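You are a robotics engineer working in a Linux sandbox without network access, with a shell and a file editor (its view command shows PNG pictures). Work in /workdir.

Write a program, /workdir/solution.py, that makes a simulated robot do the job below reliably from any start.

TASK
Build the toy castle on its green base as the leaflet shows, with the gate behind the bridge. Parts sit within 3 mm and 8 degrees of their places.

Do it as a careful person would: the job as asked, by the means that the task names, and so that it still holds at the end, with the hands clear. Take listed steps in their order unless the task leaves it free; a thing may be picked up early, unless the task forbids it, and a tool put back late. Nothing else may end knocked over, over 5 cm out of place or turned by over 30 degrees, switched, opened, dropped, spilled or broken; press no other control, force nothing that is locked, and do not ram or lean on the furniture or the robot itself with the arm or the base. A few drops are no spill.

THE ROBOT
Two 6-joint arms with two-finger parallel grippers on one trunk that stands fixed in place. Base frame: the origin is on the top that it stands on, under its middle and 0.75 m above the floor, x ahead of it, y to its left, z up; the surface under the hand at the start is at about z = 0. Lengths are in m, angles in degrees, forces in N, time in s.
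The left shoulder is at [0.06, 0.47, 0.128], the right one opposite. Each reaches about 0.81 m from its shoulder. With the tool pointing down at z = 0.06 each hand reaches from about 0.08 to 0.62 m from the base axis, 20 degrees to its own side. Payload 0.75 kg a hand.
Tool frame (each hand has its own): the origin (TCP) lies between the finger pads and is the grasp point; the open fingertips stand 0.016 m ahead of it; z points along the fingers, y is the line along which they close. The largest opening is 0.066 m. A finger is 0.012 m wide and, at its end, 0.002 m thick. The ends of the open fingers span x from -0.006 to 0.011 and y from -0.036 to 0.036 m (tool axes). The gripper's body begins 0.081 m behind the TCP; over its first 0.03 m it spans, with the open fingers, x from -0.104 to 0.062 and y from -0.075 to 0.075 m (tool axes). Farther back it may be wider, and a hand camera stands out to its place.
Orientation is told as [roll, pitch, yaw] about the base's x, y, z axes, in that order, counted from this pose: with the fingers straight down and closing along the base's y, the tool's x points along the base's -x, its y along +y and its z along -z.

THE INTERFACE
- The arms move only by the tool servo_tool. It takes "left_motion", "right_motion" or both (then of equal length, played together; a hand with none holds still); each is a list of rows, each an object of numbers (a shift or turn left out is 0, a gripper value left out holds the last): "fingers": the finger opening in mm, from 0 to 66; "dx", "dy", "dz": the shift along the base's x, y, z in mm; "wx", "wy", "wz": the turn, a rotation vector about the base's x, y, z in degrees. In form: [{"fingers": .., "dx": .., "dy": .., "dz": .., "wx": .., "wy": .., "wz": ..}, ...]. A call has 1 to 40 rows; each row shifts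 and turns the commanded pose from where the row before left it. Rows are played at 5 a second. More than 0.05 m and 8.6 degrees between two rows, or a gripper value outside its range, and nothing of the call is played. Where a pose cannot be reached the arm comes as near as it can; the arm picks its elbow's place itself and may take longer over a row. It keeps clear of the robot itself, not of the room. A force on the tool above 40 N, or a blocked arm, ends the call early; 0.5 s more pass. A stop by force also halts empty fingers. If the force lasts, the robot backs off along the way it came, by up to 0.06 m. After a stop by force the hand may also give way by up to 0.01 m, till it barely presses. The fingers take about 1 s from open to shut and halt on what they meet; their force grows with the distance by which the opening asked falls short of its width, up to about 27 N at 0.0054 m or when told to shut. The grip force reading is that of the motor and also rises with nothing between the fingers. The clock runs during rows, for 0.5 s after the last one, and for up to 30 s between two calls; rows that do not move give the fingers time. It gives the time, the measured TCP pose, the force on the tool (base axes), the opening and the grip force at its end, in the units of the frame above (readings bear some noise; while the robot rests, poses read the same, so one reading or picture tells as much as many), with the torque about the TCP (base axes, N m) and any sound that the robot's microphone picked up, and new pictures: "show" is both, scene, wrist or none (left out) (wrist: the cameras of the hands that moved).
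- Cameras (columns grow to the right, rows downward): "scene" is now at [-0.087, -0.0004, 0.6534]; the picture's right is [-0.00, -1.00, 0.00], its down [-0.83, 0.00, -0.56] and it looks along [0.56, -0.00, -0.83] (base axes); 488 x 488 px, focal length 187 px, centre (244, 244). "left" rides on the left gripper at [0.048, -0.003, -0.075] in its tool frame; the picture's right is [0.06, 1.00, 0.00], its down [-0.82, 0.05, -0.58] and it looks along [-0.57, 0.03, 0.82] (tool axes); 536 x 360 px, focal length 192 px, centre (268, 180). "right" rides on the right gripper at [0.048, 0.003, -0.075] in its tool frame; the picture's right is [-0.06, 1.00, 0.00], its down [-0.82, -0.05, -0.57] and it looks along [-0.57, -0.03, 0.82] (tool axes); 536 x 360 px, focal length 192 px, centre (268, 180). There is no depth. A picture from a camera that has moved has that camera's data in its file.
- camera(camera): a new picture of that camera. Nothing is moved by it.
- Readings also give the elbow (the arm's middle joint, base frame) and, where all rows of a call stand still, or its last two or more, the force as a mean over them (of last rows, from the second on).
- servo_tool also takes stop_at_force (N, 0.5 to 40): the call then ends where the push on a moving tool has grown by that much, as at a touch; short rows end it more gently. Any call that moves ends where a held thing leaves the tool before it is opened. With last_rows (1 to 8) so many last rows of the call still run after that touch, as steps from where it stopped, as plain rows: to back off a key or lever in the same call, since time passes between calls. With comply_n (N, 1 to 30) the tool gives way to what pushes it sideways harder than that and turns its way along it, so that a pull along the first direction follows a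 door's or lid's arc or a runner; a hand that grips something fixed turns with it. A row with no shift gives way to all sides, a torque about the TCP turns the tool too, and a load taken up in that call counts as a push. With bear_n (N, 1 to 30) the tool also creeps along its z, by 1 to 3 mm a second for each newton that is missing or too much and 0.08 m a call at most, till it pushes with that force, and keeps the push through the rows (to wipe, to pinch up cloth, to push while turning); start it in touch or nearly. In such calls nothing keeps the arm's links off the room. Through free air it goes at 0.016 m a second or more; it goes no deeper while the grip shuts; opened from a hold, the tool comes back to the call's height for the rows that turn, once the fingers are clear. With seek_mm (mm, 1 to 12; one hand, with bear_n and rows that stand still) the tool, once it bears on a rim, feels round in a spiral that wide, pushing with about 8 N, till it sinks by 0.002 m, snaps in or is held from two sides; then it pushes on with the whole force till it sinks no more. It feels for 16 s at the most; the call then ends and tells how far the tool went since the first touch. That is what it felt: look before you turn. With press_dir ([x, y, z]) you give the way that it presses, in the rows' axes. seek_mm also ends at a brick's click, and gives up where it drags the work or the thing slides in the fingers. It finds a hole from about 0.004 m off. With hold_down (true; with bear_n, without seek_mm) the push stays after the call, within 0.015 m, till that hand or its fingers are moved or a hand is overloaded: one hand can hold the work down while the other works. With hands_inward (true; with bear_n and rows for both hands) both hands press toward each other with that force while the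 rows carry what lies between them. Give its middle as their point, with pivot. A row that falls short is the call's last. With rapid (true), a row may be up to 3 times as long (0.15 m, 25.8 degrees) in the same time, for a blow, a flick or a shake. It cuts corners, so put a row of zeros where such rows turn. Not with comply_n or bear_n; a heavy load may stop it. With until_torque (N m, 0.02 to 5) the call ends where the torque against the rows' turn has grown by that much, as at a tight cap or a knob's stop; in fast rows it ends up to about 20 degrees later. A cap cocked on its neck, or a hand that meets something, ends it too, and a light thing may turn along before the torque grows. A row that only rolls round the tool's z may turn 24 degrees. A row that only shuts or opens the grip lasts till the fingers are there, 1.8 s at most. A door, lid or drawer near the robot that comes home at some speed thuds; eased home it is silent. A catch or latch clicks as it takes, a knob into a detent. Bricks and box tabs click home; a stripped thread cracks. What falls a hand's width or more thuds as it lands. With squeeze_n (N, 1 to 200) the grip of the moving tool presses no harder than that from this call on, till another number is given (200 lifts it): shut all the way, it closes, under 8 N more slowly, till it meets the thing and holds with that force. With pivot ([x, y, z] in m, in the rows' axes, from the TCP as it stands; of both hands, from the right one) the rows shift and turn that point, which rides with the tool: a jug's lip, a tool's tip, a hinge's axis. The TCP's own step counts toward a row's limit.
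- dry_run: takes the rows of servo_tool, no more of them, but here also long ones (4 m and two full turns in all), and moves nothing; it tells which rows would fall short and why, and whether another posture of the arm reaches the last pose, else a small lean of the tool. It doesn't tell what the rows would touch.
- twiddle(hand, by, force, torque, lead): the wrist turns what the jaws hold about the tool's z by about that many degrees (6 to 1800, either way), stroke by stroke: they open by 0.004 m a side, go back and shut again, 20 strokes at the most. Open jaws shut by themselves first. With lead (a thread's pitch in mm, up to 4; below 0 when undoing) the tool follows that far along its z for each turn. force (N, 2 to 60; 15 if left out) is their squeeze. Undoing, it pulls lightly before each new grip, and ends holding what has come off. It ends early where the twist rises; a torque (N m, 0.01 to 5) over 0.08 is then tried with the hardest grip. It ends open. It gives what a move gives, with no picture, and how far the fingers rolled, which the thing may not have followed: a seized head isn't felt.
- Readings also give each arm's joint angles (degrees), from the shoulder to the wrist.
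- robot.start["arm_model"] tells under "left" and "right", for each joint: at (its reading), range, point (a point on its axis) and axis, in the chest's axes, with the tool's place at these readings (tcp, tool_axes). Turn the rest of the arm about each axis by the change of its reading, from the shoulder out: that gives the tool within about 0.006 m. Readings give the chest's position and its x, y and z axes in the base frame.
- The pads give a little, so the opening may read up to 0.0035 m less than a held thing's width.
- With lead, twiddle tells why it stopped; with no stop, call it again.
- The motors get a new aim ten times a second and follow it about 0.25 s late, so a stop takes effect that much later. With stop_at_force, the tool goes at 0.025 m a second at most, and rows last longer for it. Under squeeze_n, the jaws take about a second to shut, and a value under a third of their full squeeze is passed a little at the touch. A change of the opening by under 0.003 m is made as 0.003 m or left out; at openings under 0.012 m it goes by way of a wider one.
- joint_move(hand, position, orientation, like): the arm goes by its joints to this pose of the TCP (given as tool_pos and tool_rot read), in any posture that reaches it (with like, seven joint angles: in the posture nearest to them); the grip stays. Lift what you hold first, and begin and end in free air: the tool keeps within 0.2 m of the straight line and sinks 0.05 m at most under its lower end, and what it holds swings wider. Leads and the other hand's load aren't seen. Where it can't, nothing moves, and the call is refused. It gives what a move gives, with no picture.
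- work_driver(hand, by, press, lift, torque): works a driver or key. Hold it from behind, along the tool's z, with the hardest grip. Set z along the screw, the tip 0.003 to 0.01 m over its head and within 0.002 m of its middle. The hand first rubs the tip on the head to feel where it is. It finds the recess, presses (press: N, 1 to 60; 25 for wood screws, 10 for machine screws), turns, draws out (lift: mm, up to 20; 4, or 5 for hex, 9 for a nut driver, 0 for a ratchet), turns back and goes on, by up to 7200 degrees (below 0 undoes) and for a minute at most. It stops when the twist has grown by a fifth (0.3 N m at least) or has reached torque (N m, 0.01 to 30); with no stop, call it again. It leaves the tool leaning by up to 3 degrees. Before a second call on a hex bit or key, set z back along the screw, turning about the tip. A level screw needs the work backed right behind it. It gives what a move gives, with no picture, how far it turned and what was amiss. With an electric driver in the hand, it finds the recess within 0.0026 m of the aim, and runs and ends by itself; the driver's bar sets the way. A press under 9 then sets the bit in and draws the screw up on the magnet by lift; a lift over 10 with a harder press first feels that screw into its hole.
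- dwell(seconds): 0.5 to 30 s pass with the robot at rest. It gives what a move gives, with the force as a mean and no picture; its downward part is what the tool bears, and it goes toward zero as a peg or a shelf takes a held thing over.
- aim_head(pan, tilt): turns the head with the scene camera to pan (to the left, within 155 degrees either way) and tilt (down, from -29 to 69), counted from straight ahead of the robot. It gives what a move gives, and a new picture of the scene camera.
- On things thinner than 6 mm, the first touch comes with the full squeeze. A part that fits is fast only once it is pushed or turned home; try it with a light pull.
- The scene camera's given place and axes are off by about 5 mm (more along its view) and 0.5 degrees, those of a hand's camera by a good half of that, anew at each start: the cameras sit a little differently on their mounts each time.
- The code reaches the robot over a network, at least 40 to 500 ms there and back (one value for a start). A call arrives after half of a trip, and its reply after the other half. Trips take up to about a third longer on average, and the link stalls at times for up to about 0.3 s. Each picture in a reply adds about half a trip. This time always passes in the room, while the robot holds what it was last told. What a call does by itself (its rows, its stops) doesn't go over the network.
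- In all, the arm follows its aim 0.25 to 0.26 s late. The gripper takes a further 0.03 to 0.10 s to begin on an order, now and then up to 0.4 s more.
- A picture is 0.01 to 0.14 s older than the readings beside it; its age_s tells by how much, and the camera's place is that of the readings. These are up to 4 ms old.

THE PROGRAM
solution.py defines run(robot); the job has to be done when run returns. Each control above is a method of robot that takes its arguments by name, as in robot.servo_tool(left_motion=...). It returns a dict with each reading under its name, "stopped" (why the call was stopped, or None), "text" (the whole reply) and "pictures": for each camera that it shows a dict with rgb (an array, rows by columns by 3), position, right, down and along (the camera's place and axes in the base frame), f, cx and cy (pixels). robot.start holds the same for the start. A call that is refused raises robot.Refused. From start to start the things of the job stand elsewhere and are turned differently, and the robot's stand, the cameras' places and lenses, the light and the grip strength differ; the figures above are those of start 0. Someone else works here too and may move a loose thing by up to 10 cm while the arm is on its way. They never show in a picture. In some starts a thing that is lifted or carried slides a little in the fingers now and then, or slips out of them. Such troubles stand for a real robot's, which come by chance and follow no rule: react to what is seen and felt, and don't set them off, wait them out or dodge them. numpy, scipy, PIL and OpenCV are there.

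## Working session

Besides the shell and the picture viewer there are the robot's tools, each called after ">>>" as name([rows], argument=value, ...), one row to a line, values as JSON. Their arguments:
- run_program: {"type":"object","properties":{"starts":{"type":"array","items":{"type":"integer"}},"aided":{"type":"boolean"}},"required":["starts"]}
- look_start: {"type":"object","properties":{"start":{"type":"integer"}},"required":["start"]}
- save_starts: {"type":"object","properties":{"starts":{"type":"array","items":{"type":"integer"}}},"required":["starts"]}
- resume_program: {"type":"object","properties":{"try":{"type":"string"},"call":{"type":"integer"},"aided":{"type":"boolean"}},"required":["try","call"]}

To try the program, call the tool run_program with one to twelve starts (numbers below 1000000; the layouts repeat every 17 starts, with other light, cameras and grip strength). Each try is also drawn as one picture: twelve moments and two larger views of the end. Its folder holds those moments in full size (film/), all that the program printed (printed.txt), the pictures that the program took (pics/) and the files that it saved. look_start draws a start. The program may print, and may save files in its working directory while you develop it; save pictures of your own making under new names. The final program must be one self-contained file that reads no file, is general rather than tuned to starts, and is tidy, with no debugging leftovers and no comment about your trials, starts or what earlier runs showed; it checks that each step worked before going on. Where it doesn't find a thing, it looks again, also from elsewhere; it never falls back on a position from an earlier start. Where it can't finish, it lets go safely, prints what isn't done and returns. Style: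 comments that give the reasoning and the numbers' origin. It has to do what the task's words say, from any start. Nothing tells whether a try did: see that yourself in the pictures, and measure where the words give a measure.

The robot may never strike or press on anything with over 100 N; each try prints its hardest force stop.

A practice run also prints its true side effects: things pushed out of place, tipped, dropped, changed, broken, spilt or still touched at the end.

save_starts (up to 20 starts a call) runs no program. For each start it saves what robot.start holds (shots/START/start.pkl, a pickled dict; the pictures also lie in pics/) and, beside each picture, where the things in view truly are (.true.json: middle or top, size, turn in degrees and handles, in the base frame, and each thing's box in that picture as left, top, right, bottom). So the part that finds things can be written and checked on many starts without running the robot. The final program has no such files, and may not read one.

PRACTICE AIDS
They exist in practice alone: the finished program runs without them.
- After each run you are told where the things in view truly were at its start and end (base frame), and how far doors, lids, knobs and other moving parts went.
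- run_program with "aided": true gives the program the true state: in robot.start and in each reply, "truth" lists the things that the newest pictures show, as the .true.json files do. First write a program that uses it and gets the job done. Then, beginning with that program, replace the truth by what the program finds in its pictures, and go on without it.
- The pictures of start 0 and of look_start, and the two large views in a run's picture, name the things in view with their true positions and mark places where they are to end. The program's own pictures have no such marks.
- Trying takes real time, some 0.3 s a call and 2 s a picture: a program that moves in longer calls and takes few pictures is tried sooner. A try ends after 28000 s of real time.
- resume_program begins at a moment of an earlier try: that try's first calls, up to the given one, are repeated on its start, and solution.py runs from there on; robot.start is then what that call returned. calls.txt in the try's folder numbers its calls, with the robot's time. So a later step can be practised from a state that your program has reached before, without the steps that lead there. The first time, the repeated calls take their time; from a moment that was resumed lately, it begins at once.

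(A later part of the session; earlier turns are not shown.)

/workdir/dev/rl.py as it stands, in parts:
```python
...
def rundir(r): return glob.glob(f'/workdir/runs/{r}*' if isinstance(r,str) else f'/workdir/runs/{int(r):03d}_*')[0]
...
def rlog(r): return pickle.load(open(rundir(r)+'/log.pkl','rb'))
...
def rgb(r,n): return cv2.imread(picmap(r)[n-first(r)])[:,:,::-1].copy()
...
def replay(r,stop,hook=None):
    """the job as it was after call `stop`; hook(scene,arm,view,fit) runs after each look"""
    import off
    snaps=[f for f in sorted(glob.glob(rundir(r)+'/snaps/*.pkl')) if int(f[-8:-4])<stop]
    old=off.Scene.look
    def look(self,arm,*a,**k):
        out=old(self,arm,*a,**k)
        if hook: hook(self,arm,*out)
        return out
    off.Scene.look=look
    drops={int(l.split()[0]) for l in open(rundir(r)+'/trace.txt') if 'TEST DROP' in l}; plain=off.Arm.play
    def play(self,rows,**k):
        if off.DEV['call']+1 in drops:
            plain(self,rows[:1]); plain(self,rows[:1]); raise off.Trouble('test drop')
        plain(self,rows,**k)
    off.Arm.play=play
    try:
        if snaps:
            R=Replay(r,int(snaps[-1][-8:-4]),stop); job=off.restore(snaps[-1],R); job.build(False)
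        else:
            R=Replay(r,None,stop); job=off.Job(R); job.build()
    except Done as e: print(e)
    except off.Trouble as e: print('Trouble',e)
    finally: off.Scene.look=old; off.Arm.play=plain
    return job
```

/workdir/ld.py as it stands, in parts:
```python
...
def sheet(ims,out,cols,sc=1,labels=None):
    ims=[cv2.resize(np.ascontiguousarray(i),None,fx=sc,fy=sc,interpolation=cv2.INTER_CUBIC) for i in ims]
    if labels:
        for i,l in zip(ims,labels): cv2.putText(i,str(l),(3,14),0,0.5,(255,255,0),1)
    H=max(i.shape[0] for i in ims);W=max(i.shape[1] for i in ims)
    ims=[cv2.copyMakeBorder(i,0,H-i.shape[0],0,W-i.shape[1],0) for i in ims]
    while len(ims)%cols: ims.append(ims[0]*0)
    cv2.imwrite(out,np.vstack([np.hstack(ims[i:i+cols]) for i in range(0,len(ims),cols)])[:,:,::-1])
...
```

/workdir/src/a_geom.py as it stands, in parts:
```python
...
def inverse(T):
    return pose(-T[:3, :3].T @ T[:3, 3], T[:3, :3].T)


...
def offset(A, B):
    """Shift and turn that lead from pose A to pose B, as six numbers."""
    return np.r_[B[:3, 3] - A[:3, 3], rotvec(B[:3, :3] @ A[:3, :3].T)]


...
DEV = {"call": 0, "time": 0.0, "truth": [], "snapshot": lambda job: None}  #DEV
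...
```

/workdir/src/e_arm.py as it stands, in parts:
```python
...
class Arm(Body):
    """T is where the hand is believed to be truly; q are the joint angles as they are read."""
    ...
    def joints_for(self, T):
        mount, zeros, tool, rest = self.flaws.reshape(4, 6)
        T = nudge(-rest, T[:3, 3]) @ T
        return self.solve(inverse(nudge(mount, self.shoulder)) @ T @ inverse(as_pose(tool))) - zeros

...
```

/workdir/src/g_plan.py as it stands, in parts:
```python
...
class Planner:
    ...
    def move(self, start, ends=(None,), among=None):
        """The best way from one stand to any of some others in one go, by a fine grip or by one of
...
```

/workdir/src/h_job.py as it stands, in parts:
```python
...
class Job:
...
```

View /workdir/runs/023_start28/film.png

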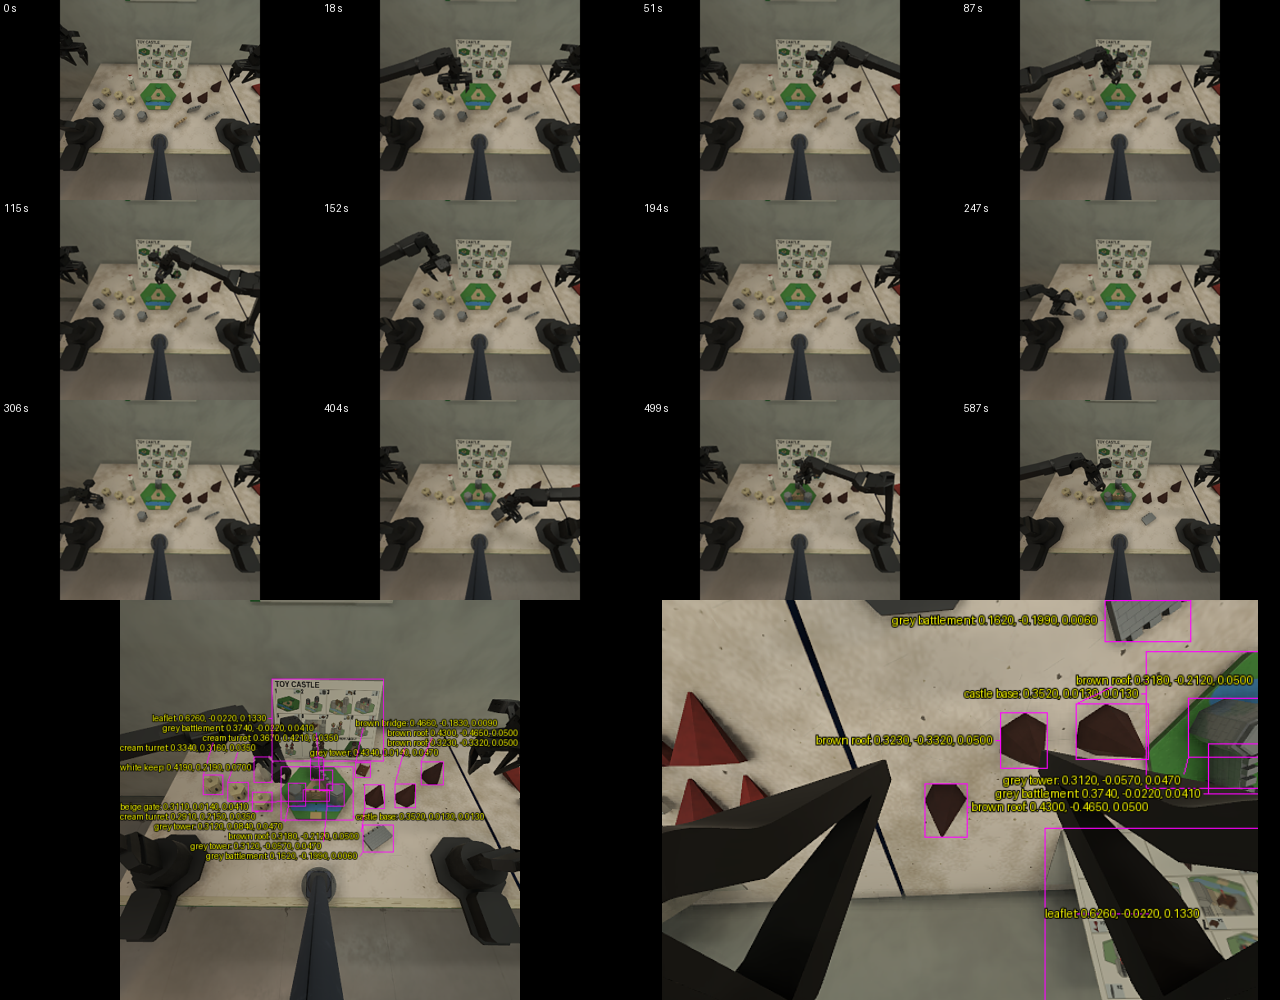

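```bash
cd /workdir && awk '$1>=325 && $1<=365' runs/023_start28/trace.txt | cut -c1-230; cat dev/v1.py
```

```text
 327  487.7  look right moved [-0.1   0.01  0.13 -0.07 -0.02 -0.09] base:0.92/641(2.9 6.6 0.0 | 0.3) towe:0.64/507 towe:0.77/336 towe:0.81/1129 brid:0.90/546 batt:0.83/376(3.3 6.3 0.1 | 0.0) gate:0.88/596
 327  487.7   sits battlement [ 1.    1.36 -0.04  0.06  0.07 -0.25] (3.3 6.3 0.1 | 0.0) (2.9 6.6 0.0 | 0.3)
 330  499.3 MOVE battlement lean 0>0 start pitch [15.    0.01] w 11.8 right detour cost 3.2 from [ 179.28 -354.59   -0.  ] to [ 170. -160.    0.] pitch [15. -0.] grip cost 0
 334  506.3  look right moved [-2.6  -2.38 -1.38  0.11 -0.11  0.13] batt:0.79/458 roof:0.63/598
 336  508.0  look right moved [ 0.22 -0.09 -0.6  -0.    0.05  0.02] batt:0.76/496 roof:0.63/526
 336  508.0   tint 0.9022330729166667
 338  510.1  look right moved [-0.19 -0.5  -0.55 -0.43 -0.15 -0.02] batt:0.72/820 roof:0.65/229
 338  510.1   tint 0.8317735799153646
 338  510.1  grasp error [ 0.18 -0.07 -0.46  0.36  0.06 -0.16] (3.5 2.5 -0.0 | 0.7)
 339  512.2  closed 11.1 11.8 19.9
 341  514.2  look right moved [ 0.02 -0.14 -0.56  0.24  0.02  0.16] roof:0.61/510 batt*:0.79/647(4.1 3.1 -0.4 | 0.1)
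 344  517.9  look right moved [-0.92  0.94 -0.08  0.39 -0.44  0.02] base:0.78/294(2.5 6.7 0.0 | 0.1) batt*:0.80/644(1.8 4.0 -0.1 | 0.8)
 346  519.7  look right moved [ 0.45 -0.01 -0.3   0.03  0.09 -0.03] base:0.86/257(2.4 6.7 0.0 | 0.1) batt*:0.74/651(1.8 4.3 -0.7 | 1.0)
 346  519.7  hover error [-0.79 -0.3  -1.31 -0.27  0.14  0.03]
 347  521.3    settle [-0.12  0.   -0.93 -0.15  0.   -0.08] drag [-0.1  -0.03  0.45 -0.26  0.08  0.01] [-0.01 -0.05  0.26 -0.08  0.13 -0.24]
 347  521.3  entry error [-0.12 -0.13 -0.93 -0.15  0.   -0.08]
 348  522.9  down to 0 left [-0.78  0.6   0.3   0.03  0.09 -0.07]
 349  522.9  look right moved [ 0.62 -0.06  0.03  0.    0.05 -0.09] base:0.80/185(2.3 6.7 0.0 | 0.1) batt*:0.70/644(2.9 4.4 -0.4 | 0.0)
 349  522.9  is at 0 [ 1.89 -0.58 -0.39  0.15 -0.23  0.03]
 352  526.4  look right moved [ 0.35  1.01  0.72 -0.17  0.41 -0.26] base:0.80/350(1.7 7.0 0.0 | 0.5) towe:0.73/145 batt:0.73/467(2.5 5.8 -0.0 | -0.1) roof:0.72/141
 358  535.0 MOVE battlement lean 0>0 start pitch [22.51 -0.  ] w 11.8 left direct cost 2.1 from [ 171.54 -159.15   -0.01] to [375.23  57.64  12.01] pitch [22.5 -0. ] grip cost 0
 363  544.5  look left moved [-0.69 -1.09  0.16  0.03  0.19 -0.36] base:0.81/344(1.4 7.2 0.0 | 0.8) towe:0.83/302 batt:0.84/450 roof:0.69/120
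 363  544.5   tint 0.8721419270833334
 365  546.7  look left moved [-0.65  0.63 -0.32 -0.06 -0.17 -0.1 ] base:0.79/307(1.4 6.8 0.0 | 0.0) brid:0.67/101 batt:0.32/430 roof:0.80/102 roof:0.58/113
 365  546.7  look left moved [-0.39  0.51 -0.65 -0.04 -0.2  -0.1 ] base:0.80/306(1.3 6.7 0.0 | 0.0) brid:0.70/101 roof:0.81/102 roof:0.55/112
 365  546.7   recheck battlement [ 171.96 -159.33   -0.01] 0.32 -> 0.56 tint 0.85 [  6.45 -10.67   0.04  -0.03  -0.01   0.04]
 365  546.7   tint 0.8476349491401006
"""overlays of the looks at some calls: v1.py RUN call call ..."""
from off import *
from rl import *
r=sys.argv[1]; calls=list(map(int,sys.argv[2:])); ims=[]
os.environ['TRACE']='0'
def hook(S,arm,view,q):
    if DEV['call'] in calls and DEV['call'] not in seen:
        seen.add(DEV['call']); ims.append(overlay(view,[S.base,*S.parts],sc=int(os.environ.get('SC',2)) )); cv2.putText(ims[-1].copy(),str(DEV['call']),(5,20),0,0.7,(255,0,0),2)
seen=set()
for c in calls:
    if c not in seen: replay(r,c+1,hook)
ims=[cv2.resize(np.ascontiguousarray(i),None,fx=0.75,fy=0.75,interpolation=cv2.INTER_AREA) for i in ims]
ld.sheet(ims,'/workdir/tmp/a.png',2)
```

```bash
cd /workdir && python - <<'E'
import sys; sys.path.insert(0,'dev')
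from rl import *
import ld
L=rlog('023_start28')
for c in range(358,375):
    nm,kw,rep=L[c]
    if isinstance(rep,dict):
        t=[ (x['name'][:12],np.round(np.array(x['centre'])*1000,1),round(x['yaw'])) for x in rep.get('truth',[]) if 'batt' in x['name'] and x['centre'][1]<-0.1]
        print(c,nm,len(kw.get('left_motion',[])),rep.get('left_tool_pos'),rep.get('left_tool_rot'),rep.get('left_grip_width'),rep.get('left_ft_force'),t)
ims=[cv2.resize(rgb('023_start28',c),None,fx=1.4,fy=1.4) for c in (363,365)]
ld.sheet(ims,'/workdir/tmp/a.png',2)
E
```

```text
358 dry_run 15 None None None None [('grey battlem', array([ 169., -165.,   29.]), -60)]
359 dry_run 29 None None None None [('grey battlem', array([ 169., -165.,   29.]), -60)]
360 servo_tool 29 [0.145, -0.1576, 0.1054] [1.0, -24.3, -64.1] 0.028 [0.7, -9.1, 2.2] [('grey battlem', array([ 169., -165.,   29.]), -60)]
361 servo_tool 3 [0.1452, -0.1578, 0.1049] [1.0, -24.4, -64.2] 0.028 [0.5, -9.7, 1.6] [('grey battlem', array([ 169., -165.,   29.]), -60)]
362 servo_tool 4 [0.1463, -0.1573, 0.1033] [1.1, -24.2, -64.5] 0.028 [0.3, -10.6, 1.8] [('grey battlem', array([ 169., -165.,   29.]), -60)]
363 camera 0 None None None None [('grey battlem', array([ 169., -165.,   29.]), -60)]
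364 servo_tool 7 [0.1542, -0.1771, 0.0797] [0.7, -27.1, -64.5] 0.028 [0.2, -6.1, 13.9] [('grey battlem', array([ 175., -177.,   29.]), -60)]
365 camera 0 None None None None [('grey battlem', array([ 175., -177.,   29.]), -60)]
366 servo_tool 6 [0.1674, -0.1797, 0.046] [1.7, -23.1, -63.8] 0.028 [-0.8, 6.3, -0.8] [('grey battlem', array([ 162., -199.,    6.]), -56)]
367 servo_tool 4 [0.1676, -0.1832, 0.0535] [1.4, -24.3, -64.1] 0.028 [-0.2, 4.5, -1.7] [('grey battlem', array([ 162., -199.,    6.]), -56)]
368 servo_tool 4 [0.1668, -0.1808, 0.0487] [1.5, -23.5, -64.0] 0.028 [0.2, 2.4, -1.7] [('grey battlem', array([ 162., -199.,    6.]), -56)]
369 servo_tool 4 [0.1658, -0.1821, 0.0528] [1.5, -24.2, -64.3] 0.028 [0.9, -8.9, 1.2] [('grey battlem', array([ 162., -199.,    6.]), -56)]
370 servo_tool 4 [0.1654, -0.181, 0.0518] [1.5, -23.8, -64.2] 0.028 [-0.5, 4.7, -2.4] [('grey battlem', array([ 162., -199.,    6.]), -56)]
371 servo_tool 4 [0.1659, -0.1826, 0.0522] [1.4, -24.1, -64.2] 0.028 [0.2, -8.6, 0.3] [('grey battlem', array([ 162., -199.,    6.]), -56)]
372 servo_tool 3 [0.1652, -0.1828, 0.0498] [1.3, -24.1, -64.1] 0.0 [0.8, -10.2, -0.3] [('grey battlem', array([ 162., -199.,    6.]), -56)]
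373 servo_tool 3 [0.1656, -0.1815, 0.0516] [1.5, -23.9, -64.1] 0.028 [0.3, 4.5, -1.1] [('grey battlem', array([ 162., -199.,    6.]), -56)]
374 servo_tool 7 [0.1545, -0.1612, 0.1045] [1.4, -24.0, -63.8] 0.028 [0.1, 4.0, -0.5] [('grey battlem', array([ 162., -199.,    6.]), -56)]
```

View /workdir/tmp/a.png

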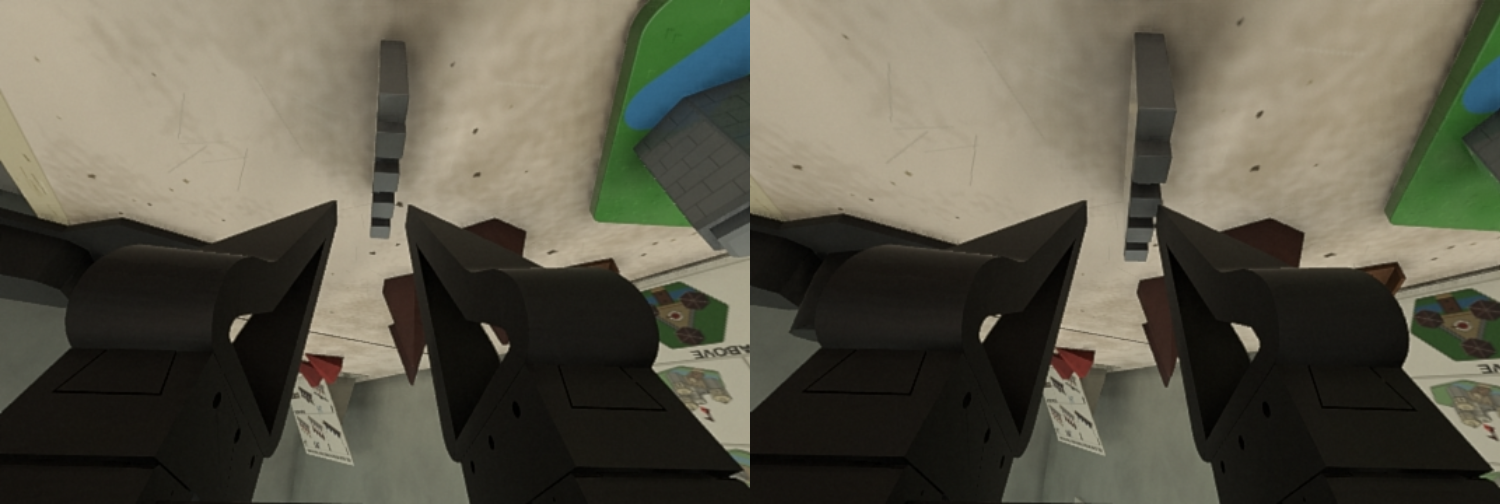

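```bash
cd /workdir && cat > dev/u1.py <<'E'
"""hand error against the grip line at the looks of take(): u1.py RUN stop"""
from off import *
from rl import *
import off
os.environ['TRACE']='0'
r=sys.argv[1]; cur={}
plain=Job.take
def take(self,move): cur['m']=move; plain(self,move)
Job.take=take
def hook(S,arm,view,q):
    m=cur.get('m')
    if m and not arm.held and m.arm is arm:
        e=offset(np.eye(4),inverse(m.part.T@m.grip.T)@arm.T)
        print(DEV['call'],m.part.kind,e,'q',arm.q,'drag',*arm.drag)
pf=Arm.follow
def follow(self,path,free=True):
    pf(self,path,free); print(DEV['call'],'  follow',len(path),'dq',self.q-self.joints_for(path[-1]),'tool err',offset(np.eye(4),inverse(path[-1])@self.T))
Arm.follow=follow
replay(r,int(sys.argv[2]),hook)
E
cd dev && python u1.py 023_start28 368
```

```text
354   follow 21 dq [ 0.04 -0.36  0.14 -0.05  0.31  0.32] tool err [ 2.25 -0.57 -0.57  0.07  0.07  0.28]
360   follow 26 dq [-0.33  0.96 -1.83 -0.12  0.79 -0.45] tool err [-1.56 -4.83  0.25  0.21 -0.04 -0.33]
362   follow 1 dq [-0.16  0.98 -1.49 -0.27  0.47  0.07] tool err [-1.09 -3.54  2.31  0.27  0.06  0.03]
363 battlement [ -2.68  -5.78 -52.64   0.58   0.2    0.14] q [-85.1   57.65  33.42  10.09  66.79 -23.07] drag [ 0.01 -0.44  0.8   0.   -0.76 -0.38] [-0.39 -0.49  1.01  0.11 -0.01 -0.19]
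364   follow 4 dq [-0.61 -2.08 -0.15  0.36 -0.58 -0.27] tool err [-11.87  -7.52 -22.47   1.03  -2.71   0.1 ]
365 battlement [ -1.12  -8.39 -26.77   1.    -2.79   0.2 ] q [-84.64  62.02  30.51  10.88  62.45 -23.3 ] drag [ 0.07 -0.23  0.91 -0.03 -0.49 -0.26] [-0.08  0.54  1.03 -0.06  0.05 -0.16]
366   follow 3 dq [ 0.1   0.7  -0.02 -0.02  0.56 -0.26] tool err [ 5.27  2.15  7.02 -0.5   1.15 -0.25]
367   follow 1 dq [ 0.09  0.33 -0.41 -0.    0.04  0.09] tool err [-0.54  0.61  1.47 -0.02 -0.04 -0.  ]
368   follow 1 dq [ 0.07  0.41  0.13 -0.13  0.22 -0.04] tool err [ 3.62  1.1   4.84 -0.2   0.76 -0.08]
end
```

```bash
cd /workdir && cat > dev/u2.py <<'E'
"""hand error against the grip line at the looks of take(), whole runs"""
from off import *
from rl import *
import off
os.environ['TRACE']='0'
cur={}
plain=Job.take
def take(self,move):
    cur['m']=move; cur['l']=[]
    try: plain(self,move)
    finally:
        print(DEV['call'],move.part.kind[:4],move.arm.side[0],'q1 %.0f'%move.arm.q[1],' | '.join('%5.1f %5.1f %5.1f'%tuple(e[:3]) for e in cur['l']),flush=True); cur['m']=None
Job.take=take
def hook(S,arm,view,q):
    m=cur.get('m')
    if m and not arm.held and m.arm is arm:
        cur['l'].append(offset(np.eye(4),inverse(m.part.T@m.grip.T)@arm.T))
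r=sys.argv[1]
snaps=sorted(int(f[-8:-4]) for f in glob.glob(rundir(r)+'/snaps/*.pkl'))
import io,contextlib
for a,b in zip(snaps,snaps[1:]):
    replay(r,min(b,a+18),hook)
E
cd dev && (timeout 550 python u2.py 023_start33 | grep -v '^end' > ../tmp/a.txt &  timeout 550 python u2.py 023_start18 | grep -v '^end' > ../tmp/b.txt; wait); cat ../tmp/a.txt ../tmp/b.txt
```

```text
69 towe l q1 -27   0.7  -1.2 -54.8 |   0.3   0.3  -0.5
101 towe l q1 -17  -0.4  -0.4 -54.9 |  -0.4  -4.0  -0.9
124 towe l q1 -3   2.1  -1.5 -52.9 |  -0.3  -1.7   0.4
153 gate r q1 18   2.0   0.9 -54.3 |  -1.0   0.1  -1.1
180 batt r q1 -4   0.4  -2.0 -53.6 |  -0.4  -0.4  -0.2
213 batt r q1 -10  -3.0  -1.3 -56.7 |  -1.1  -0.7  -0.9
247 batt l q1 67 -23.0  -3.6 -98.8 |   0.2   0.8 -54.8 |  -0.9  -0.2  -2.2
289 keep l q1 38   0.5   0.3 -73.5 |  -0.6  -2.3  -0.7
325 brid r q1 35 -24.8   0.3 -109.3 |  -1.0   0.3 -55.5 |  -2.9   0.7   0.4
355 turr l q1 41   2.3  -0.9 -68.6 |  -2.5  -2.1   0.9
385 turr l q1 28  -1.2  -0.1 -70.5 |  -1.7  -0.6   0.5
415 turr l q1 14   0.3  -2.5 -72.5 |   0.1  -0.1   0.5
442 flag l q1 30  -2.0   1.7 -76.7 |  -1.3  -0.6  -0.8
473 roof r q1 5   1.3   2.0 -56.7 |   1.7   2.2  -1.1
500 roof r q1 16   0.8  -0.6 -72.2 |   0.6   0.4  -2.6
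530 roof r q1 17  -0.5   0.9 -76.4 |  -0.6  -1.1   0.3
70 towe l q1 -10   0.6  -0.1 -57.6 |   1.6  -3.1   0.6
99 towe l q1 -20  -0.4  -0.5 -56.8 |  -0.2  -1.2   0.1
127 towe l q1 -3   0.3  -1.1 -54.7 |   0.4  -0.9  -0.2
155 gate r q1 9  -0.4  -0.3 -54.7 |  -0.5  -0.8  -0.4
186 batt r q1 -10   0.4   1.5 -55.4 |  -1.5  -1.6  -0.1
215 batt r q1 -10  -1.2   7.9 -84.4 |   0.2   0.1 -54.6 |  -1.3  -0.3   1.0
248 batt l q1 60 -13.0  -0.4 -83.3 |   1.6   0.1 -54.1 |  -0.2  -1.4  -2.0
280 keep l q1 22   0.1   0.6 -74.5 |  -0.6  -1.2   0.3
311 brid r q1 44 -22.9  -1.1 -113.2 |   0.8  -0.2 -55.2 |  -1.2  -1.2  -0.5
344 turr l q1 31   1.2  -0.9 -69.8 |   0.9  -1.1  -0.6
373 turr l q1 36  -0.4  -2.4 -70.5 |   0.4  -0.5   1.2
400 turr l q1 14   0.3  -2.0 -71.5 |   1.4  -3.1   1.5
425 flag l q1 24  -0.3   0.5 -76.7 |   1.2  -2.4   1.4
456 roof r q1 10   0.7   0.0 -74.2 |  -0.1   0.1   0.7
483 roof r q1 29  -0.4  -1.5 -74.0 |  -1.1  -0.1   0.5
511 roof r q1 15  -0.7   0.5 -76.7 |   0.5  -2.0   0.4
```

```bash
cd /workdir && for r in 19 22 20; do echo == $r; grep -E "TROUBLE|FORGET|STUDY|ADOPT|recheck|barred|MOVE.*detour" runs/023_start$r/trace.txt | cut -c1-200; done
```

```text
== 19
  90  163.2   recheck tower [248.43 433.56  -0.  ] 0.09 -> 0.00 tint 0.26 [0. 0. 0. 0. 0. 0.]
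  90  163.2   FORGET tower [248.43 433.56  -0.  ]
  90  163.2 TROUBLE things are not where they were, near the tower
 107  200.8   STUDY tower 35 [130, 285, 134, 285, 285, 286, 285] at [231.51 492.13  35.01] up [ 0. -0.  1.] low 0.0
 239  426.3 TROUBLE the gate has slid too far in the fingers
 339  590.3   recheck bridge [ 419.29 -207.52   -0.  ] 0.40 -> 0.91 tint 0.95 [ 1.27  2.16 -0.05 -0.03 -0.   -0.01]
 373  647.1 MOVE battlement lean 0>0 start pitch [-0.   -0.01] w 11.8 right detour cost 4.9 from [ 131.02 -302.29   -0.  ] to [ 150. -200.    0.] pitch [-0. -0.] grip cost 0
 619 1044.6   recheck roof [ 315.86 -222.03    0.  ] 0.50 -> 0.00 tint 0.99 [0. 0. 0. 0. 0. 0.]
 621 1050.2 TROUBLE stopped in row 6 (right hand): the held thing left the tool; the commanded pose is now the measured one
== 22
  45   72.5   recheck roof [ 440.15 -308.78   -0.01] 0.49 -> 0.00 tint 0.96 [0. 0. 0. 0. 0. 0.]
  48   76.4   recheck roof [ 440.84 -309.64   -0.01] 0.49 -> 0.00 tint 0.96 [0. 0. 0. 0. 0. 0.]
 179  290.8 TROUBLE the gate has slid too far in the fingers
 199  321.7   recheck gate [127.24  18.08  47.  ] 0.31 -> 0.00 tint 0.54 [0. 0. 0. 0. 0. 0.]
 199  321.7   FORGET gate [127.24  18.08  47.  ]
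 214  344.6   STUDY gate 35 [263, 254, 266, 263, 251, 253, 251] at [137.56  -3.71   5.88] up [-0.  1. -0.] low -0.0
 229  374.4 MOVE gate lean 90>90 start pitch [-30.  -0.] w 58 right detour cost 17.1 from [158.79  16.96   5.88] to [ 115.11 -145.9    47.  ] pitch [60.  0.] grip cost 6
 257  423.8 MOVE gate lean 90>0 start pitch [-37.49  -0.  ] w 11.8 left detour cost 8.1 from [ 117.13 -147.75   47.01] to [ 130. -120.    0.] pitch [52.5 -0. ] grip cost 0
 321  522.2 TROUBLE the right arm cannot reach that far
 419  680.4 MOVE battlement lean 0>0 start pitch [ 7.5  -0.01] w 11.8 right detour cost 4.4 from [ 207.41 -319.54   -0.01] to [ 170. -200.    0.] pitch [ 7.5 -0. ] grip cost 0
 470  758.5 TROUBLE the battlement has slid too far in the fingers
 645 1025.4   recheck base [345.85   2.48   0.08] 0.48 -> 0.83 tint 0.86 [ 0.64 -1.2  -0.   -0.   -0.    0.94]
 722 1142.2   recheck roof [ 438.18 -311.06   -0.01] 0.12 -> 0.00 tint 0.09 [0. 0. 0. 0. 0. 0.]
 722 1142.2   FORGET roof [ 438.18 -311.06   -0.01]
 722 1142.2 TROUBLE things are not where they were, near the roof
 745 1178.4   STUDY roof 35 [331, 338, 331, 328, 326, 325, 319] at [ 487.9  -331.49   49.47] up [0. 0. 1.] low -0.0
== 20
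  47   69.7   recheck roof [ 318.7  -217.59   -0.  ] 0.50 -> 0.00 tint 0.93 [0. 0. 0. 0. 0. 0.]
  64  100.2 TROUBLE things are not where they were, near the tower
 157  235.1   recheck roof [ 317.72 -217.65   -0.  ] 0.43 -> 0.00 tint 0.85 [0. 0. 0. 0. 0. 0.]
 160  238.9   recheck keep [429.52 203.87  -0.  ] 0.33 -> 0.83 tint 0.99 [-2.37  1.58 -0.   -0.    0.    0.07]
 289  413.6 TROUBLE the right arm cannot reach that far
 314  449.0 MOVE battlement lean 0>0 start pitch [14.65 -0.21] w 11.8 right detour cost 0.4 from [341.12 -31.53  11.41] to [ 210. -160.    0.] pitch [15. -0.] grip cost 0
 400  565.7   recheck turret [339.05 260.36  -0.  ] 0.26 -> 0.00 tint 0.89 [0. 0. 0. 0. 0. 0.]
 400  565.7   FORGET turret [339.05 260.36  -0.  ]
 417  592.3   STUDY turret 35 [280, 284, 275, 264, 276, 280, 268] at [338.24 259.76  34.5 ] up [ 0. -0.  1.] low -0.0
 423  613.2 MOVE battlement lean 0>0 start pitch [  7.21 -16.  ] w 11.8 right detour cost 11.0 from [ 201.16 -440.1    -0.  ] to [ 190. -200.    0.] pitch [  7.21 -16.  ] grip cost 5
 495  711.7   recheck roof [ 310.53 -340.53   -0.  ] 0.26 -> 0.00 tint 0.82 [0. 0. 0. 0. 0. 0.]
 495  711.7   FORGET roof [ 310.53 -340.53   -0.  ]
 499  718.6 TROUBLE the battlement has slid too far in the fingers
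 536  773.9   STUDY roof 35 [294, 290, 292, 294, 296, 295, 298] at [ 309.97 -339.68   49.49] up [-0.  0.  1.] low -0.0
 817 1176.4 TROUBLE stopped in row 5 (right hand): the held thing left the tool; the commanded pose is now the measured one
 820 1179.2   FORGET roof [ 432.13 -475.16  156.44]
 836 1202.0   STUDY roof 35 [417, 411, 413, 417, 421, 410, 417] at [ 438.94 -527.87   17.56] up [-0.82 -0.47 -0.32] low -0.1
 860 1244.6 MOVE roof lean 109>17 start pitch [-31.3  28.3] w 53 right detour cost 19.1 from [ 477.61 -501.28   33.3 ] to [ 431.38 -438.84   11.97] pitch [57.87  0.  ] grip cost 0
```

```bash
cd /workdir && t(){ awk -v a=$2 -v b=$3 '$1>=a && $1<=b' runs/023_start$1/trace.txt | grep -v "tint 0\.[0-9]*$" | sed -e 's/drag.*//' -e 's/  */ /g' | cut -c1-${4:-210}; echo; }; t 19 215 270; t 22 160 215
```

```text
 216 388.3 look right moved [ 0.12 -0.11 -0.19 -0.02 -0.01 -0.02] base:0.93/1051(-4.0 2.0 -0.0 | 0.6) towe:0.87/1189 towe:0.84/152 gate*:0.86/519(-3.3 2.4 1.5 | -0.6)
 216 388.3 hover error [-0.28 3.33 1.31 2.48 -0.07 0.31]
 217 390.6 settle [-1.29 -0.35 0.13 -0.11 0.2 0.06] 
 218 392.2 settle [ 0.02 0.23 -0.47 -0.1 0.12 0. ] 
 218 392.2 entry error [-0.39 0.1 -0.49 -0.1 0.12 0. ]
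 219 394.2 down to 54.8 left [-0.58 -1.22 -5.27 -0.56 0.2 0.24]
 222 397.7 look right moved [-0.28 -0.21 -0.05 0.02 -0.02 -0.03] base:0.92/982(-4.1 2.0 -0.0 | 0.6) keep:0.66/75 towe:0.85/1111 towe:0.76/185 gate*:0.90/627(-3.4 2.9 0.4 | -0.2)
 222 397.7 hover error [ 0.78 1.91 -1.66 1.78 0.17 -0.17]
 223 400.0 settle [ 1.06 -1.5 -0.08 -0.2 0.01 -0.29] 
 224 401.6 settle [-0.22 -0.09 0.55 -0.01 0.09 0.06] 
 224 401.6 entry error [ 0.05 0.09 0.55 -0.01 0.09 0.06]
 225 403.6 down to 54.8 left [-0.74 -1.72 -5.15 -0.57 0.27 0.06]
 228 407.1 look right moved [-0.26 0.36 -0.33 0.01 0.02 0.03] base:0.94/1001(-4.1 2.0 -0.0 | 0.6) keep:0.73/84 towe:0.83/1076 towe:0.85/180 gate*:0.89/555(-3.9 2.2 1.7 | -0.2)
 228 407.1 hover error [ 1.21 2.55 0.09 2.29 -0.05 -0.2 ]
 229 409.3 settle [-1.55 0.01 0.02 0.09 0.12 0.24] 
 230 410.9 settle [-0.53 -0.56 -0.31 -0.2 0.04 -0. ] 
 231 412.6 settle [ 0.13 0.17 0.12 0.09 -0.12 -0.04] 
 231 412.6 entry error [ 0.74 0.36 0.13 0.09 -0.12 -0.04]
 232 414.6 down to 54.8 left [ 0.28 -1.73 -4.24 -0.45 0.06 0.08]
 235 418.0 look right moved [-0.13 -0.09 0.03 0.02 0. -0.04] base:0.92/993(-4.2 2.0 -0.0 | 0.6) keep:0.77/99 towe:0.81/1074 towe:0.84/194 gate*:0.89/429(-3.9 2.3 2.6 | -0.1)
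 235 418.0 hover error [ 1.16 3.5 1.14 3.18 -0.1 -0.21]
 236 420.5 settle [ 0.12 -0.56 -1.84 -0.11 0.21 -0.03] 
 237 422.3 settle [-0.43 0.26 0.3 0.01 0.14 0.12] 
 237 422.3 entry error [-0.88 0.15 0.3 0.01 0.14 0.12]
 238 424.4 down to 54.8 left [ 0.04 -1.47 -4.61 -0.43 0.08 0.04]
 239 426.3 TROUBLE the gate has slid too far in the fingers
 243 429.8 look right moved [-0.14 -0.18 -0.22 0.03 -0. -0.01] base:0.95/804(-4.2 2.1 -0.0 | 0.6) keep:0.70/126 towe:0.84/1038 towe:0.81/243 gate*:0.91/407(-4.8 2.5 2.3 | 0.6)
 247 437.7 look right moved [-0.12 -0.12 -0.38 -0.07 -0.13 0.03] base:0.95/194(-4.2 2.1 -0.0 | 0.6) turr:0.88/222 gate*:0.89/487(-4.8 2.0 -0.2 | 0.3)
 249 440.1 look right moved [-0.04 -0.13 0.33 -0.05 0. 0. ] base:0.92/198(-4.2 2.1 -0.0 | 0.6) turr:0.93/201 gate*:0.92/659(-5.5 2.4 0.4 | 0.1)
 249 440.1 hover error [-0.51 0.59 0.55 0.1 0.17 -0.09]
 249 440.1 entry error [-0.51 0.59 0.55 0.1 0.17 -0.09]
 250 442.3 down to 0 left [ 0.53 0.45 -0.49 -0.03 0.03 0.02]
 251 442.3 look right moved [ 0.15 -0.08 0.25 -0.01 0.05 -0.01] base:0.90/220(-4.2 2.1 -0.0 | 0.6) turr:0.93/188 gate*:0.91/487(-5.2 2.0 0.4 | 0.0)
 251 442.3 is at 0 [-0.16 -0.99 0.37 0.07 0.01 0.03]
 254 446.7 look right moved [-0.13 0.24 0.12 -0.05 -0.02 0. ] base:0.89/385(-4.3 2.1 -0.0 | 0.5) gate:0.94/720(-4.8 1.7 -0.0 | 0.2) towe:0.86/124 turr:0.92/223 turr:0.84/206
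 259 457.6 base [365.8 11.42 -0. ] 1.6578092581916999 (-3.2 2.4 -0.0 | 0.7)
 263 464.4 look right moved [ 1.28 -0.37 0.2 -0.14 0.37 0.12] base:0.89/672(-3.7 2.0 -0.0 | 0.6) gate:0.86/434 keep:0.72/232 towe:0.77/203 towe:0.78/121 brid:0.89/214 towe:0.73/278
 269 474.6 look left moved [ 0.4 0.02 0.34 -0.04 0.14 -0.09] base:0.91/620(-3.6 2.2 0.0 | 0.7) gate:0.86/482 keep:0.82/602 towe:0.74/171 towe:0.71/305 towe:0.64/140
 269 474.6 sits tower [ 0.51 0.1 0.03 0.01 0.03 -0.28] (-4.2 3.1 -0.0 | 0.4) (-3.6 2.2 0.0 | 0.7)
 269 474.6 sits tower [ 0.01 -0.64 0.03 0.03 0.07 -0.3 ] (-2.7 1.8 0.1 | -0.6) (-3.6 2.2 0.0 | 0.7)
 269 474.6 sits tower [ 0.16 -0.2 0.04 0.09 0.1 -0.19] (-3.3 2.9 0.1 | 0.5) (-3.6 2.2 0.0 | 0.7)

 163 260.7 look right moved [ 1.22 3.09 1. -0.16 0.35 -0.17] base:0.94/1041(4.1 -11.8 0.0 | -0.6) towe:0.51/201 towe:0.69/756 turr:0.59/151 gate*:0.68/533(3.9 -10.9 0.3 | -0.1)
 165 263.7 look right moved [ 0.02 -0.03 -0.34 -0.02 -0.04 -0.02] base:0.94/1051(4.2 -11.8 0.0 | -0.6) towe:0.36/247 towe:0.72/995 turr:0.58/158 gate*:0.74/570(4.4 -10.5 0.5 | -0.4)
 165 263.7 look right moved [ 0.02 -0.04 -0.33 -0.02 -0.04 -0.02] base:0.93/1075(4.2 -11.7 0.0 | -0.6) towe:0.74/983 turr:0.60/158 gate*:0.74/575(4.5 -10.5 0.5 | -0.4)
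 165 263.7 hover error [ 0.34 0.49 -0.66 -0.36 -0.37 -0.07]
 165 263.7 entry error [ 0.34 0.49 -0.66 -0.36 -0.37 -0.07]
 166 266.1 down to 54.8 left [ 1.51 0.39 -3.84 -0.3 0.07 -0.03]
 169 269.4 look right moved [ 0.2 0.29 0.1 -0.02 -0.02 0.03] base:0.95/1034(4.3 -11.7 0.0 | -0.6) towe:0.45/217 towe:0.71/960 turr:0.64/177 gate*:0.73/535(4.8 -13.1 2.8 | 0.2)
 169 269.4 hover error [-0.19 3.09 -0.96 3.9 0.43 0.19]
 170 271.6 settle [-0.84 -0.11 2.03 0.02 0.02 0.24] 
 171 273.1 settle [-0.24 -0.39 -1.09 -0.1 -0.07 -0.1 ] 
 171 273.1 entry error [ 0.01 -0.47 -1.09 -0.1 -0.07 -0.1 ]
 172 275.3 down to 54.8 left [-0.4 0.11 0.26 0.02 0.23 0.03]
 173 277.0 down to 48.3 left [ 0.46 1.37 0.92 -0. -0.07 -0.11]
 174 277.0 look right moved [-0.24 -0.67 -0.12 0.1 -0.08 0.17] base:0.94/1032(4.3 -12.1 0.0 | -0.4) towe:0.79/290 turr:0.62/76 towe:0.72/1253 turr:0.71/148 gate*:0.71/526(4.1 -11.5 -0.6 | -0.4)
 174 277.0 is at 48.3 [-0.58 -1.19 -0.89 0.15 -0.21 -0.2 ]
 176 281.4 down to 0 left [ 0.46 1.34 -1.06 0.07 0.09 -0.05]
 177 281.4 look right moved [-0.04 -0.35 -0.18 0.06 0.08 0.02] base:0.90/1257(4.1 -12.9 0.0 | -0.4) towe:0.75/584 towe:0.74/1059 towe:0.69/203 turr:0.72/137 gate*:0.77/269(4.0 -57.8 28.6 | -33.2)
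 177 281.4 is at 0 [ 0.16 -46.03 30.61 -83.3 -2.09 -3.95]
 179 290.8 TROUBLE the gate has slid too far in the fingers
 183 294.1 look right moved [0.1 2.83 1.14 0.2 0.04 0.17] keep:0.81/468 gate*:0.64/263(7.7 3.3 19.7 | -0.7)
 188 307.3 look right moved [ 0.59 -2.93 -0.85 0.12 -0.04 0.18] base:0.70/267(2.5 -12.5 0.0 | -0.2) towe:0.81/82 turr:0.85/136 towe:0.77/495 brid:0.71/106 roof:0.88/159 gate*:0.73/286(-22.1 5.0 36.8 | 2.5)
 190 309.5 look right moved [ 0.09 0.76 0.77 -0.11 0.15 -0.04] base:0.64/246(2.3 -12.3 0.0 | -0.3) towe:0.79/198 turr:0.87/96 towe:0.70/375 roof:0.93/102 gate*:0.72/287(-23.3 5.1 40.4 | -70.7)
 190 309.5 hover error [ 0.41 -0.87 -0.38 0.19 -0.06 0.06]
 191 311.5 settle [ 0.78 0.78 0.07 0.13 -0.09 0.12] 
 192 313.1 settle [-0.37 -1.62 -1.57 -0.51 0.07 0.14] 
 193 314.6 settle [ 0.3 0.98 0.96 0.32 -0.01 -0.3 ] 
 194 316.1 settle [ 0.48 -0.45 0.38 -0.15 -0.11 0.07] 
 194 316.1 entry error [ 0.51 -0.58 0.24 -0.15 -0.11 0.07]
 195 317.6 down to 0 left [ 0.3 0.93 -0.21 0.11 0.05 -0.14]
 196 317.6 look right moved [ 0.25 -0.22 -0.22 -0.04 0.01 -0.04] base:0.61/243(2.3 -12.4 0.0 | -0.3) towe:0.79/161 towe:0.77/367 roof:0.94/96 gate*:0.69/287(-23.6 5.0 40.3 | 36.8)
 196 317.6 is at 0 [-0.74 -1.29 0.31 0.01 0.41 0.12]
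 199 321.7 look right moved [-0.75 -0.06 -0.04 -0. -0.11 -0.04] base:0.80/279(2.2 -12.2 0.0 | -0.3) gate:0.31/245(-6.3 9.0 47.0 | 50.1) keep:0.57/108 towe:0.74/225 turr:0.79/518 towe:0.70/286 brid:0.75/147 roof
 199 321.7 look right moved [-0.61 -0.11 -0. 0. -0.1 -0.04] base:0.80/279(2.3 -12.2 0.0 | -0.3) keep:0.57/108 towe:0.73/225 turr:0.79/518 towe:0.70/286 brid:0.73/147 roof:0.71/342
 199 321.7 recheck gate [127.24 18.08 47. ] 0.31 -> 0.00 tint 0.54 [0. 0. 0. 0. 0. 0.]
 199 321.7 FORGET gate [127.24 18.08 47. ]
 203 328.4 base [346.15 1.54 0.01] -0.6243079327627699 (3.1 -11.5 0.0 | -0.6)
 207 335.4 look right moved [-1.47 -2.77 0.6 -0.05 0.13 -0.05] base:0.84/446(3.3 -11.8 0.0 | -0.6) towe:0.73/206 turr:0.76/116 towe:0.64/115 brid:0.81/171 roof:0.73/242
 207 335.4 found gate [157.73 16.86 5.9 ] -45 lean 90 80 (22.7 7.9 5.9 | 0.3)
 209 338.1 look right moved [ 0.12 -0.34 -0.32 0.1 -0.01 0.08] base:0.87/445(3.3 -11.6 0.0 | -0.6) towe:0.71/271 brid:0.81/77 roof:1.00/112 gate:0.75/290(23.0 8.2 5.5 | 0.1)
 212 342.5 look right moved [ 1.85 0.62 -0.14 0.06 0.13 0.03] base:0.91/858(3.4 -11.6 0.0 | -0.4) towe:0.77/158 turr:0.73/155 towe:0.69/475 turr:0.77/239 gate:0.76/309(23.2 8.8 4.8 | 0.5)
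 214 344.6 study gate q 0.74 ev 263 tint 0.90 at [137.57 -3.71 5.88] up [-0. 1. -0.] low -0.0 True False
 214 344.6 study gate q 0.74 ev 254 tint 0.92 at [137.56 -3.73 5.89] up [ 0. -1. -0.] low -0.0 True False
 214 344.6 study gate q 0.74 ev 266 tint 0.90 at [137.56 -3.71 5.88] up [-0. 1. -0.] low -0.0 True False
 214 344.6 study gate q 0.74 ev 263 tint 0.90 at [137.57 -3.71 5.88] up [-0. 1. -0.] low -0.0 True False
 214 344.6 study gate q 0.74 ev 251 tint 0.92 at [137.57 -3.72 5.89] up [ 0. -1. -0.] low -0.0 True False
 214 344.6 study gate q 0.74 ev 253 tint 0.92 at [137.56 -3.73 5.89] up [ 0. -1. -0.] low -0.0 True False
 214 344.6 study gate q 0.74 ev 251 tint 0.92 at [137.57 -3.72 5.89] up [ 0. -1. -0.] low -0.0 True False
 214 344.6 STUDY gate 35 [263, 254, 266, 263, 251, 253, 251] at [137.56 -3.71 5.88] up [-0. 1. -0.] low -0.0
```

```bash
cd /workdir && python - <<'E'
import sys; sys.path.insert(0,'dev')
from rl import *
import ld
r='023_start22'
L=rlog(r)
for c in range(165,200):
    nm,kw,rep=L[c]
    if isinstance(rep,dict) and nm!='dry_run':
        t=[ (np.round(np.array(x['centre'])*1000,1),round(x['yaw']),np.round(np.array(x['size'])*1000)) for x in rep.get('truth',[]) if 'gate' in x['name']] if nm=='camera' else ''
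        print(c,nm,len(kw.get('right_motion',[])),rep.get('right_tool_pos'),rep.get('right_tool_rot'),rep.get('right_grip_width'),rep.get('right_gripper_force'),rep.get('right_ft_force'),t)
ims=[cv2.resize(rgb(r,c),None,fx=1.2,fy=1.2) for c in (169,174,177,183)]
ld.sheet(ims,'/workdir/tmp/a.png',2)
E
```

```text
165 camera 0 None None None None None [(array([299.,  11., 108.]), -90, array([94., 12., 58.]))]
166 servo_tool 6 [0.2953, 0.022, 0.1237] [-3.6, -9.2, 89.0] 0.0112 18.9 [-1.1, -2.9, 0.1] 
167 servo_tool 5 [0.2962, 0.0224, 0.1398] [-3.5, -9.0, 88.7] 0.0112 19.2 [-2.1, -4.0, -2.1] 
168 servo_tool 4 [0.2962, 0.0222, 0.1311] [-3.5, -8.6, 88.6] 0.0112 18.7 [-2.0, -3.7, -2.7] 
169 camera 0 None None None None None [(array([299.,  11., 108.]), -91, array([94., 12., 58.]))]
170 servo_tool 5 [0.2973, 0.0216, 0.1287] [-3.0, -12.5, 88.7] 0.0112 18.9 [2.3, 3.2, -1.3] 
171 servo_tool 4 [0.2967, 0.0219, 0.1318] [-2.9, -12.6, 89.0] 0.0112 18.9 [2.2, 5.0, 0.5] 
172 servo_tool 7 [0.2969, 0.0214, 0.1195] [-3.2, -12.5, 89.0] 0.0112 18.7 [0.2, 0.5, -1.6] 
173 servo_tool 5 [0.2961, 0.0201, 0.1123] [-2.9, -12.5, 89.1] 0.0112 19.0 [-1.3, -3.2, -1.9] 
174 camera 0 None None None None None [(array([299.,  11.,  89.]), -90, array([94., 12., 58.]))]
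176 servo_tool 15 [0.2965, 0.0204, 0.0661] [-2.8, -12.3, 89.5] 0.0112 18.6 [-2.4, -4.2, -1.7] 
177 camera 0 None None None None None [(array([300.,  12.,  43.]), -90, array([94., 12., 58.]))]
179 servo_tool 37 [0.2938, -0.0083, 0.132] [154.9, -86.2, -60.6] 0.0112 19.0 [-4.3, -11.1, 9.1] 
180 joint_move 0 [0.2938, -0.0082, 0.1321] [157.9, -86.2, -63.6] 0.0112 19.6 [-3.1, -9.7, 8.4] 
181 joint_move 0 [0.2938, -0.0083, 0.1321] [154.0, -86.3, -59.8] 0.0112 18.9 [-0.5, -0.8, 1.1] 
182 servo_tool 3 [0.2936, -0.0083, 0.1321] [154.1, -86.3, -59.9] 0.0112 18.9 [0.0, 0.6, -0.6] 
183 camera 0 None None None None None [(array([304.,  12., 139.]), -91, array([94., 12., 58.]))]
184 servo_tool 7 [0.2943, -0.0083, 0.1699] [153.9, -86.6, -60.3] 0.0112 18.7 [0.0, -0.2, -1.8] 
186 servo_tool 40 [0.1578, 0.0073, 0.089] [6.4, 7.6, -41.6] 0.0112 18.9 [0.8, 0.8, 1.2] 
187 servo_tool 2 [0.1574, 0.0073, 0.0896] [6.2, 7.6, -41.7] 0.0112 18.8 [0.1, -0.8, -1.2] 
188 camera 0 None None None None None [(array([153.,   9.,  70.]), 140, array([94., 12., 58.]))]
189 servo_tool 5 [0.1554, 0.0132, 0.0776] [6.2, 10.0, -40.0] 0.0112 19.2 [-0.1, 0.3, -0.5] 
190 camera 0 None None None None None [(array([150.,  15.,  59.]), 142, array([94., 12., 58.]))]
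191 servo_tool 4 [0.1548, 0.0113, 0.0769] [6.2, 10.1, -40.0] 0.0112 18.4 [-1.1, -1.6, -2.5] 
192 servo_tool 4 [0.1559, 0.0137, 0.0786] [6.8, 10.4, -39.9] 0.0112 19.3 [0.9, 1.4, 0.5] 
193 servo_tool 4 [0.1553, 0.0111, 0.076] [6.1, 9.9, -39.6] 0.0112 19.1 [1.0, 1.5, -0.6] 
194 servo_tool 4 [0.1551, 0.0125, 0.0766] [6.4, 10.3, -39.9] 0.0112 18.8 [0.2, -0.1, -1.4] 
195 servo_tool 4 [0.1553, 0.0111, 0.0732] [6.3, 10.0, -39.7] 0.0112 19.3 [-1.1, -2.7, -1.7] 
196 camera 0 None None None None None [(array([150.,  13.,  55.]), 142, array([94., 12., 58.]))]
197 servo_tool 3 [0.1559, 0.0112, 0.0738] [6.3, 9.9, -39.7] 0.0272 0.1 [-0.6, -3.0, -1.5] 
198 servo_tool 7 [0.1617, 0.002, 0.1298] [6.4, 9.9, -39.9] 0.0272 0.2 [1.0, 2.5, 0.4] 
199 camera 0 None None None None None [(array([135.,   9.,   6.]), 135, array([94., 12., 58.]))]
```

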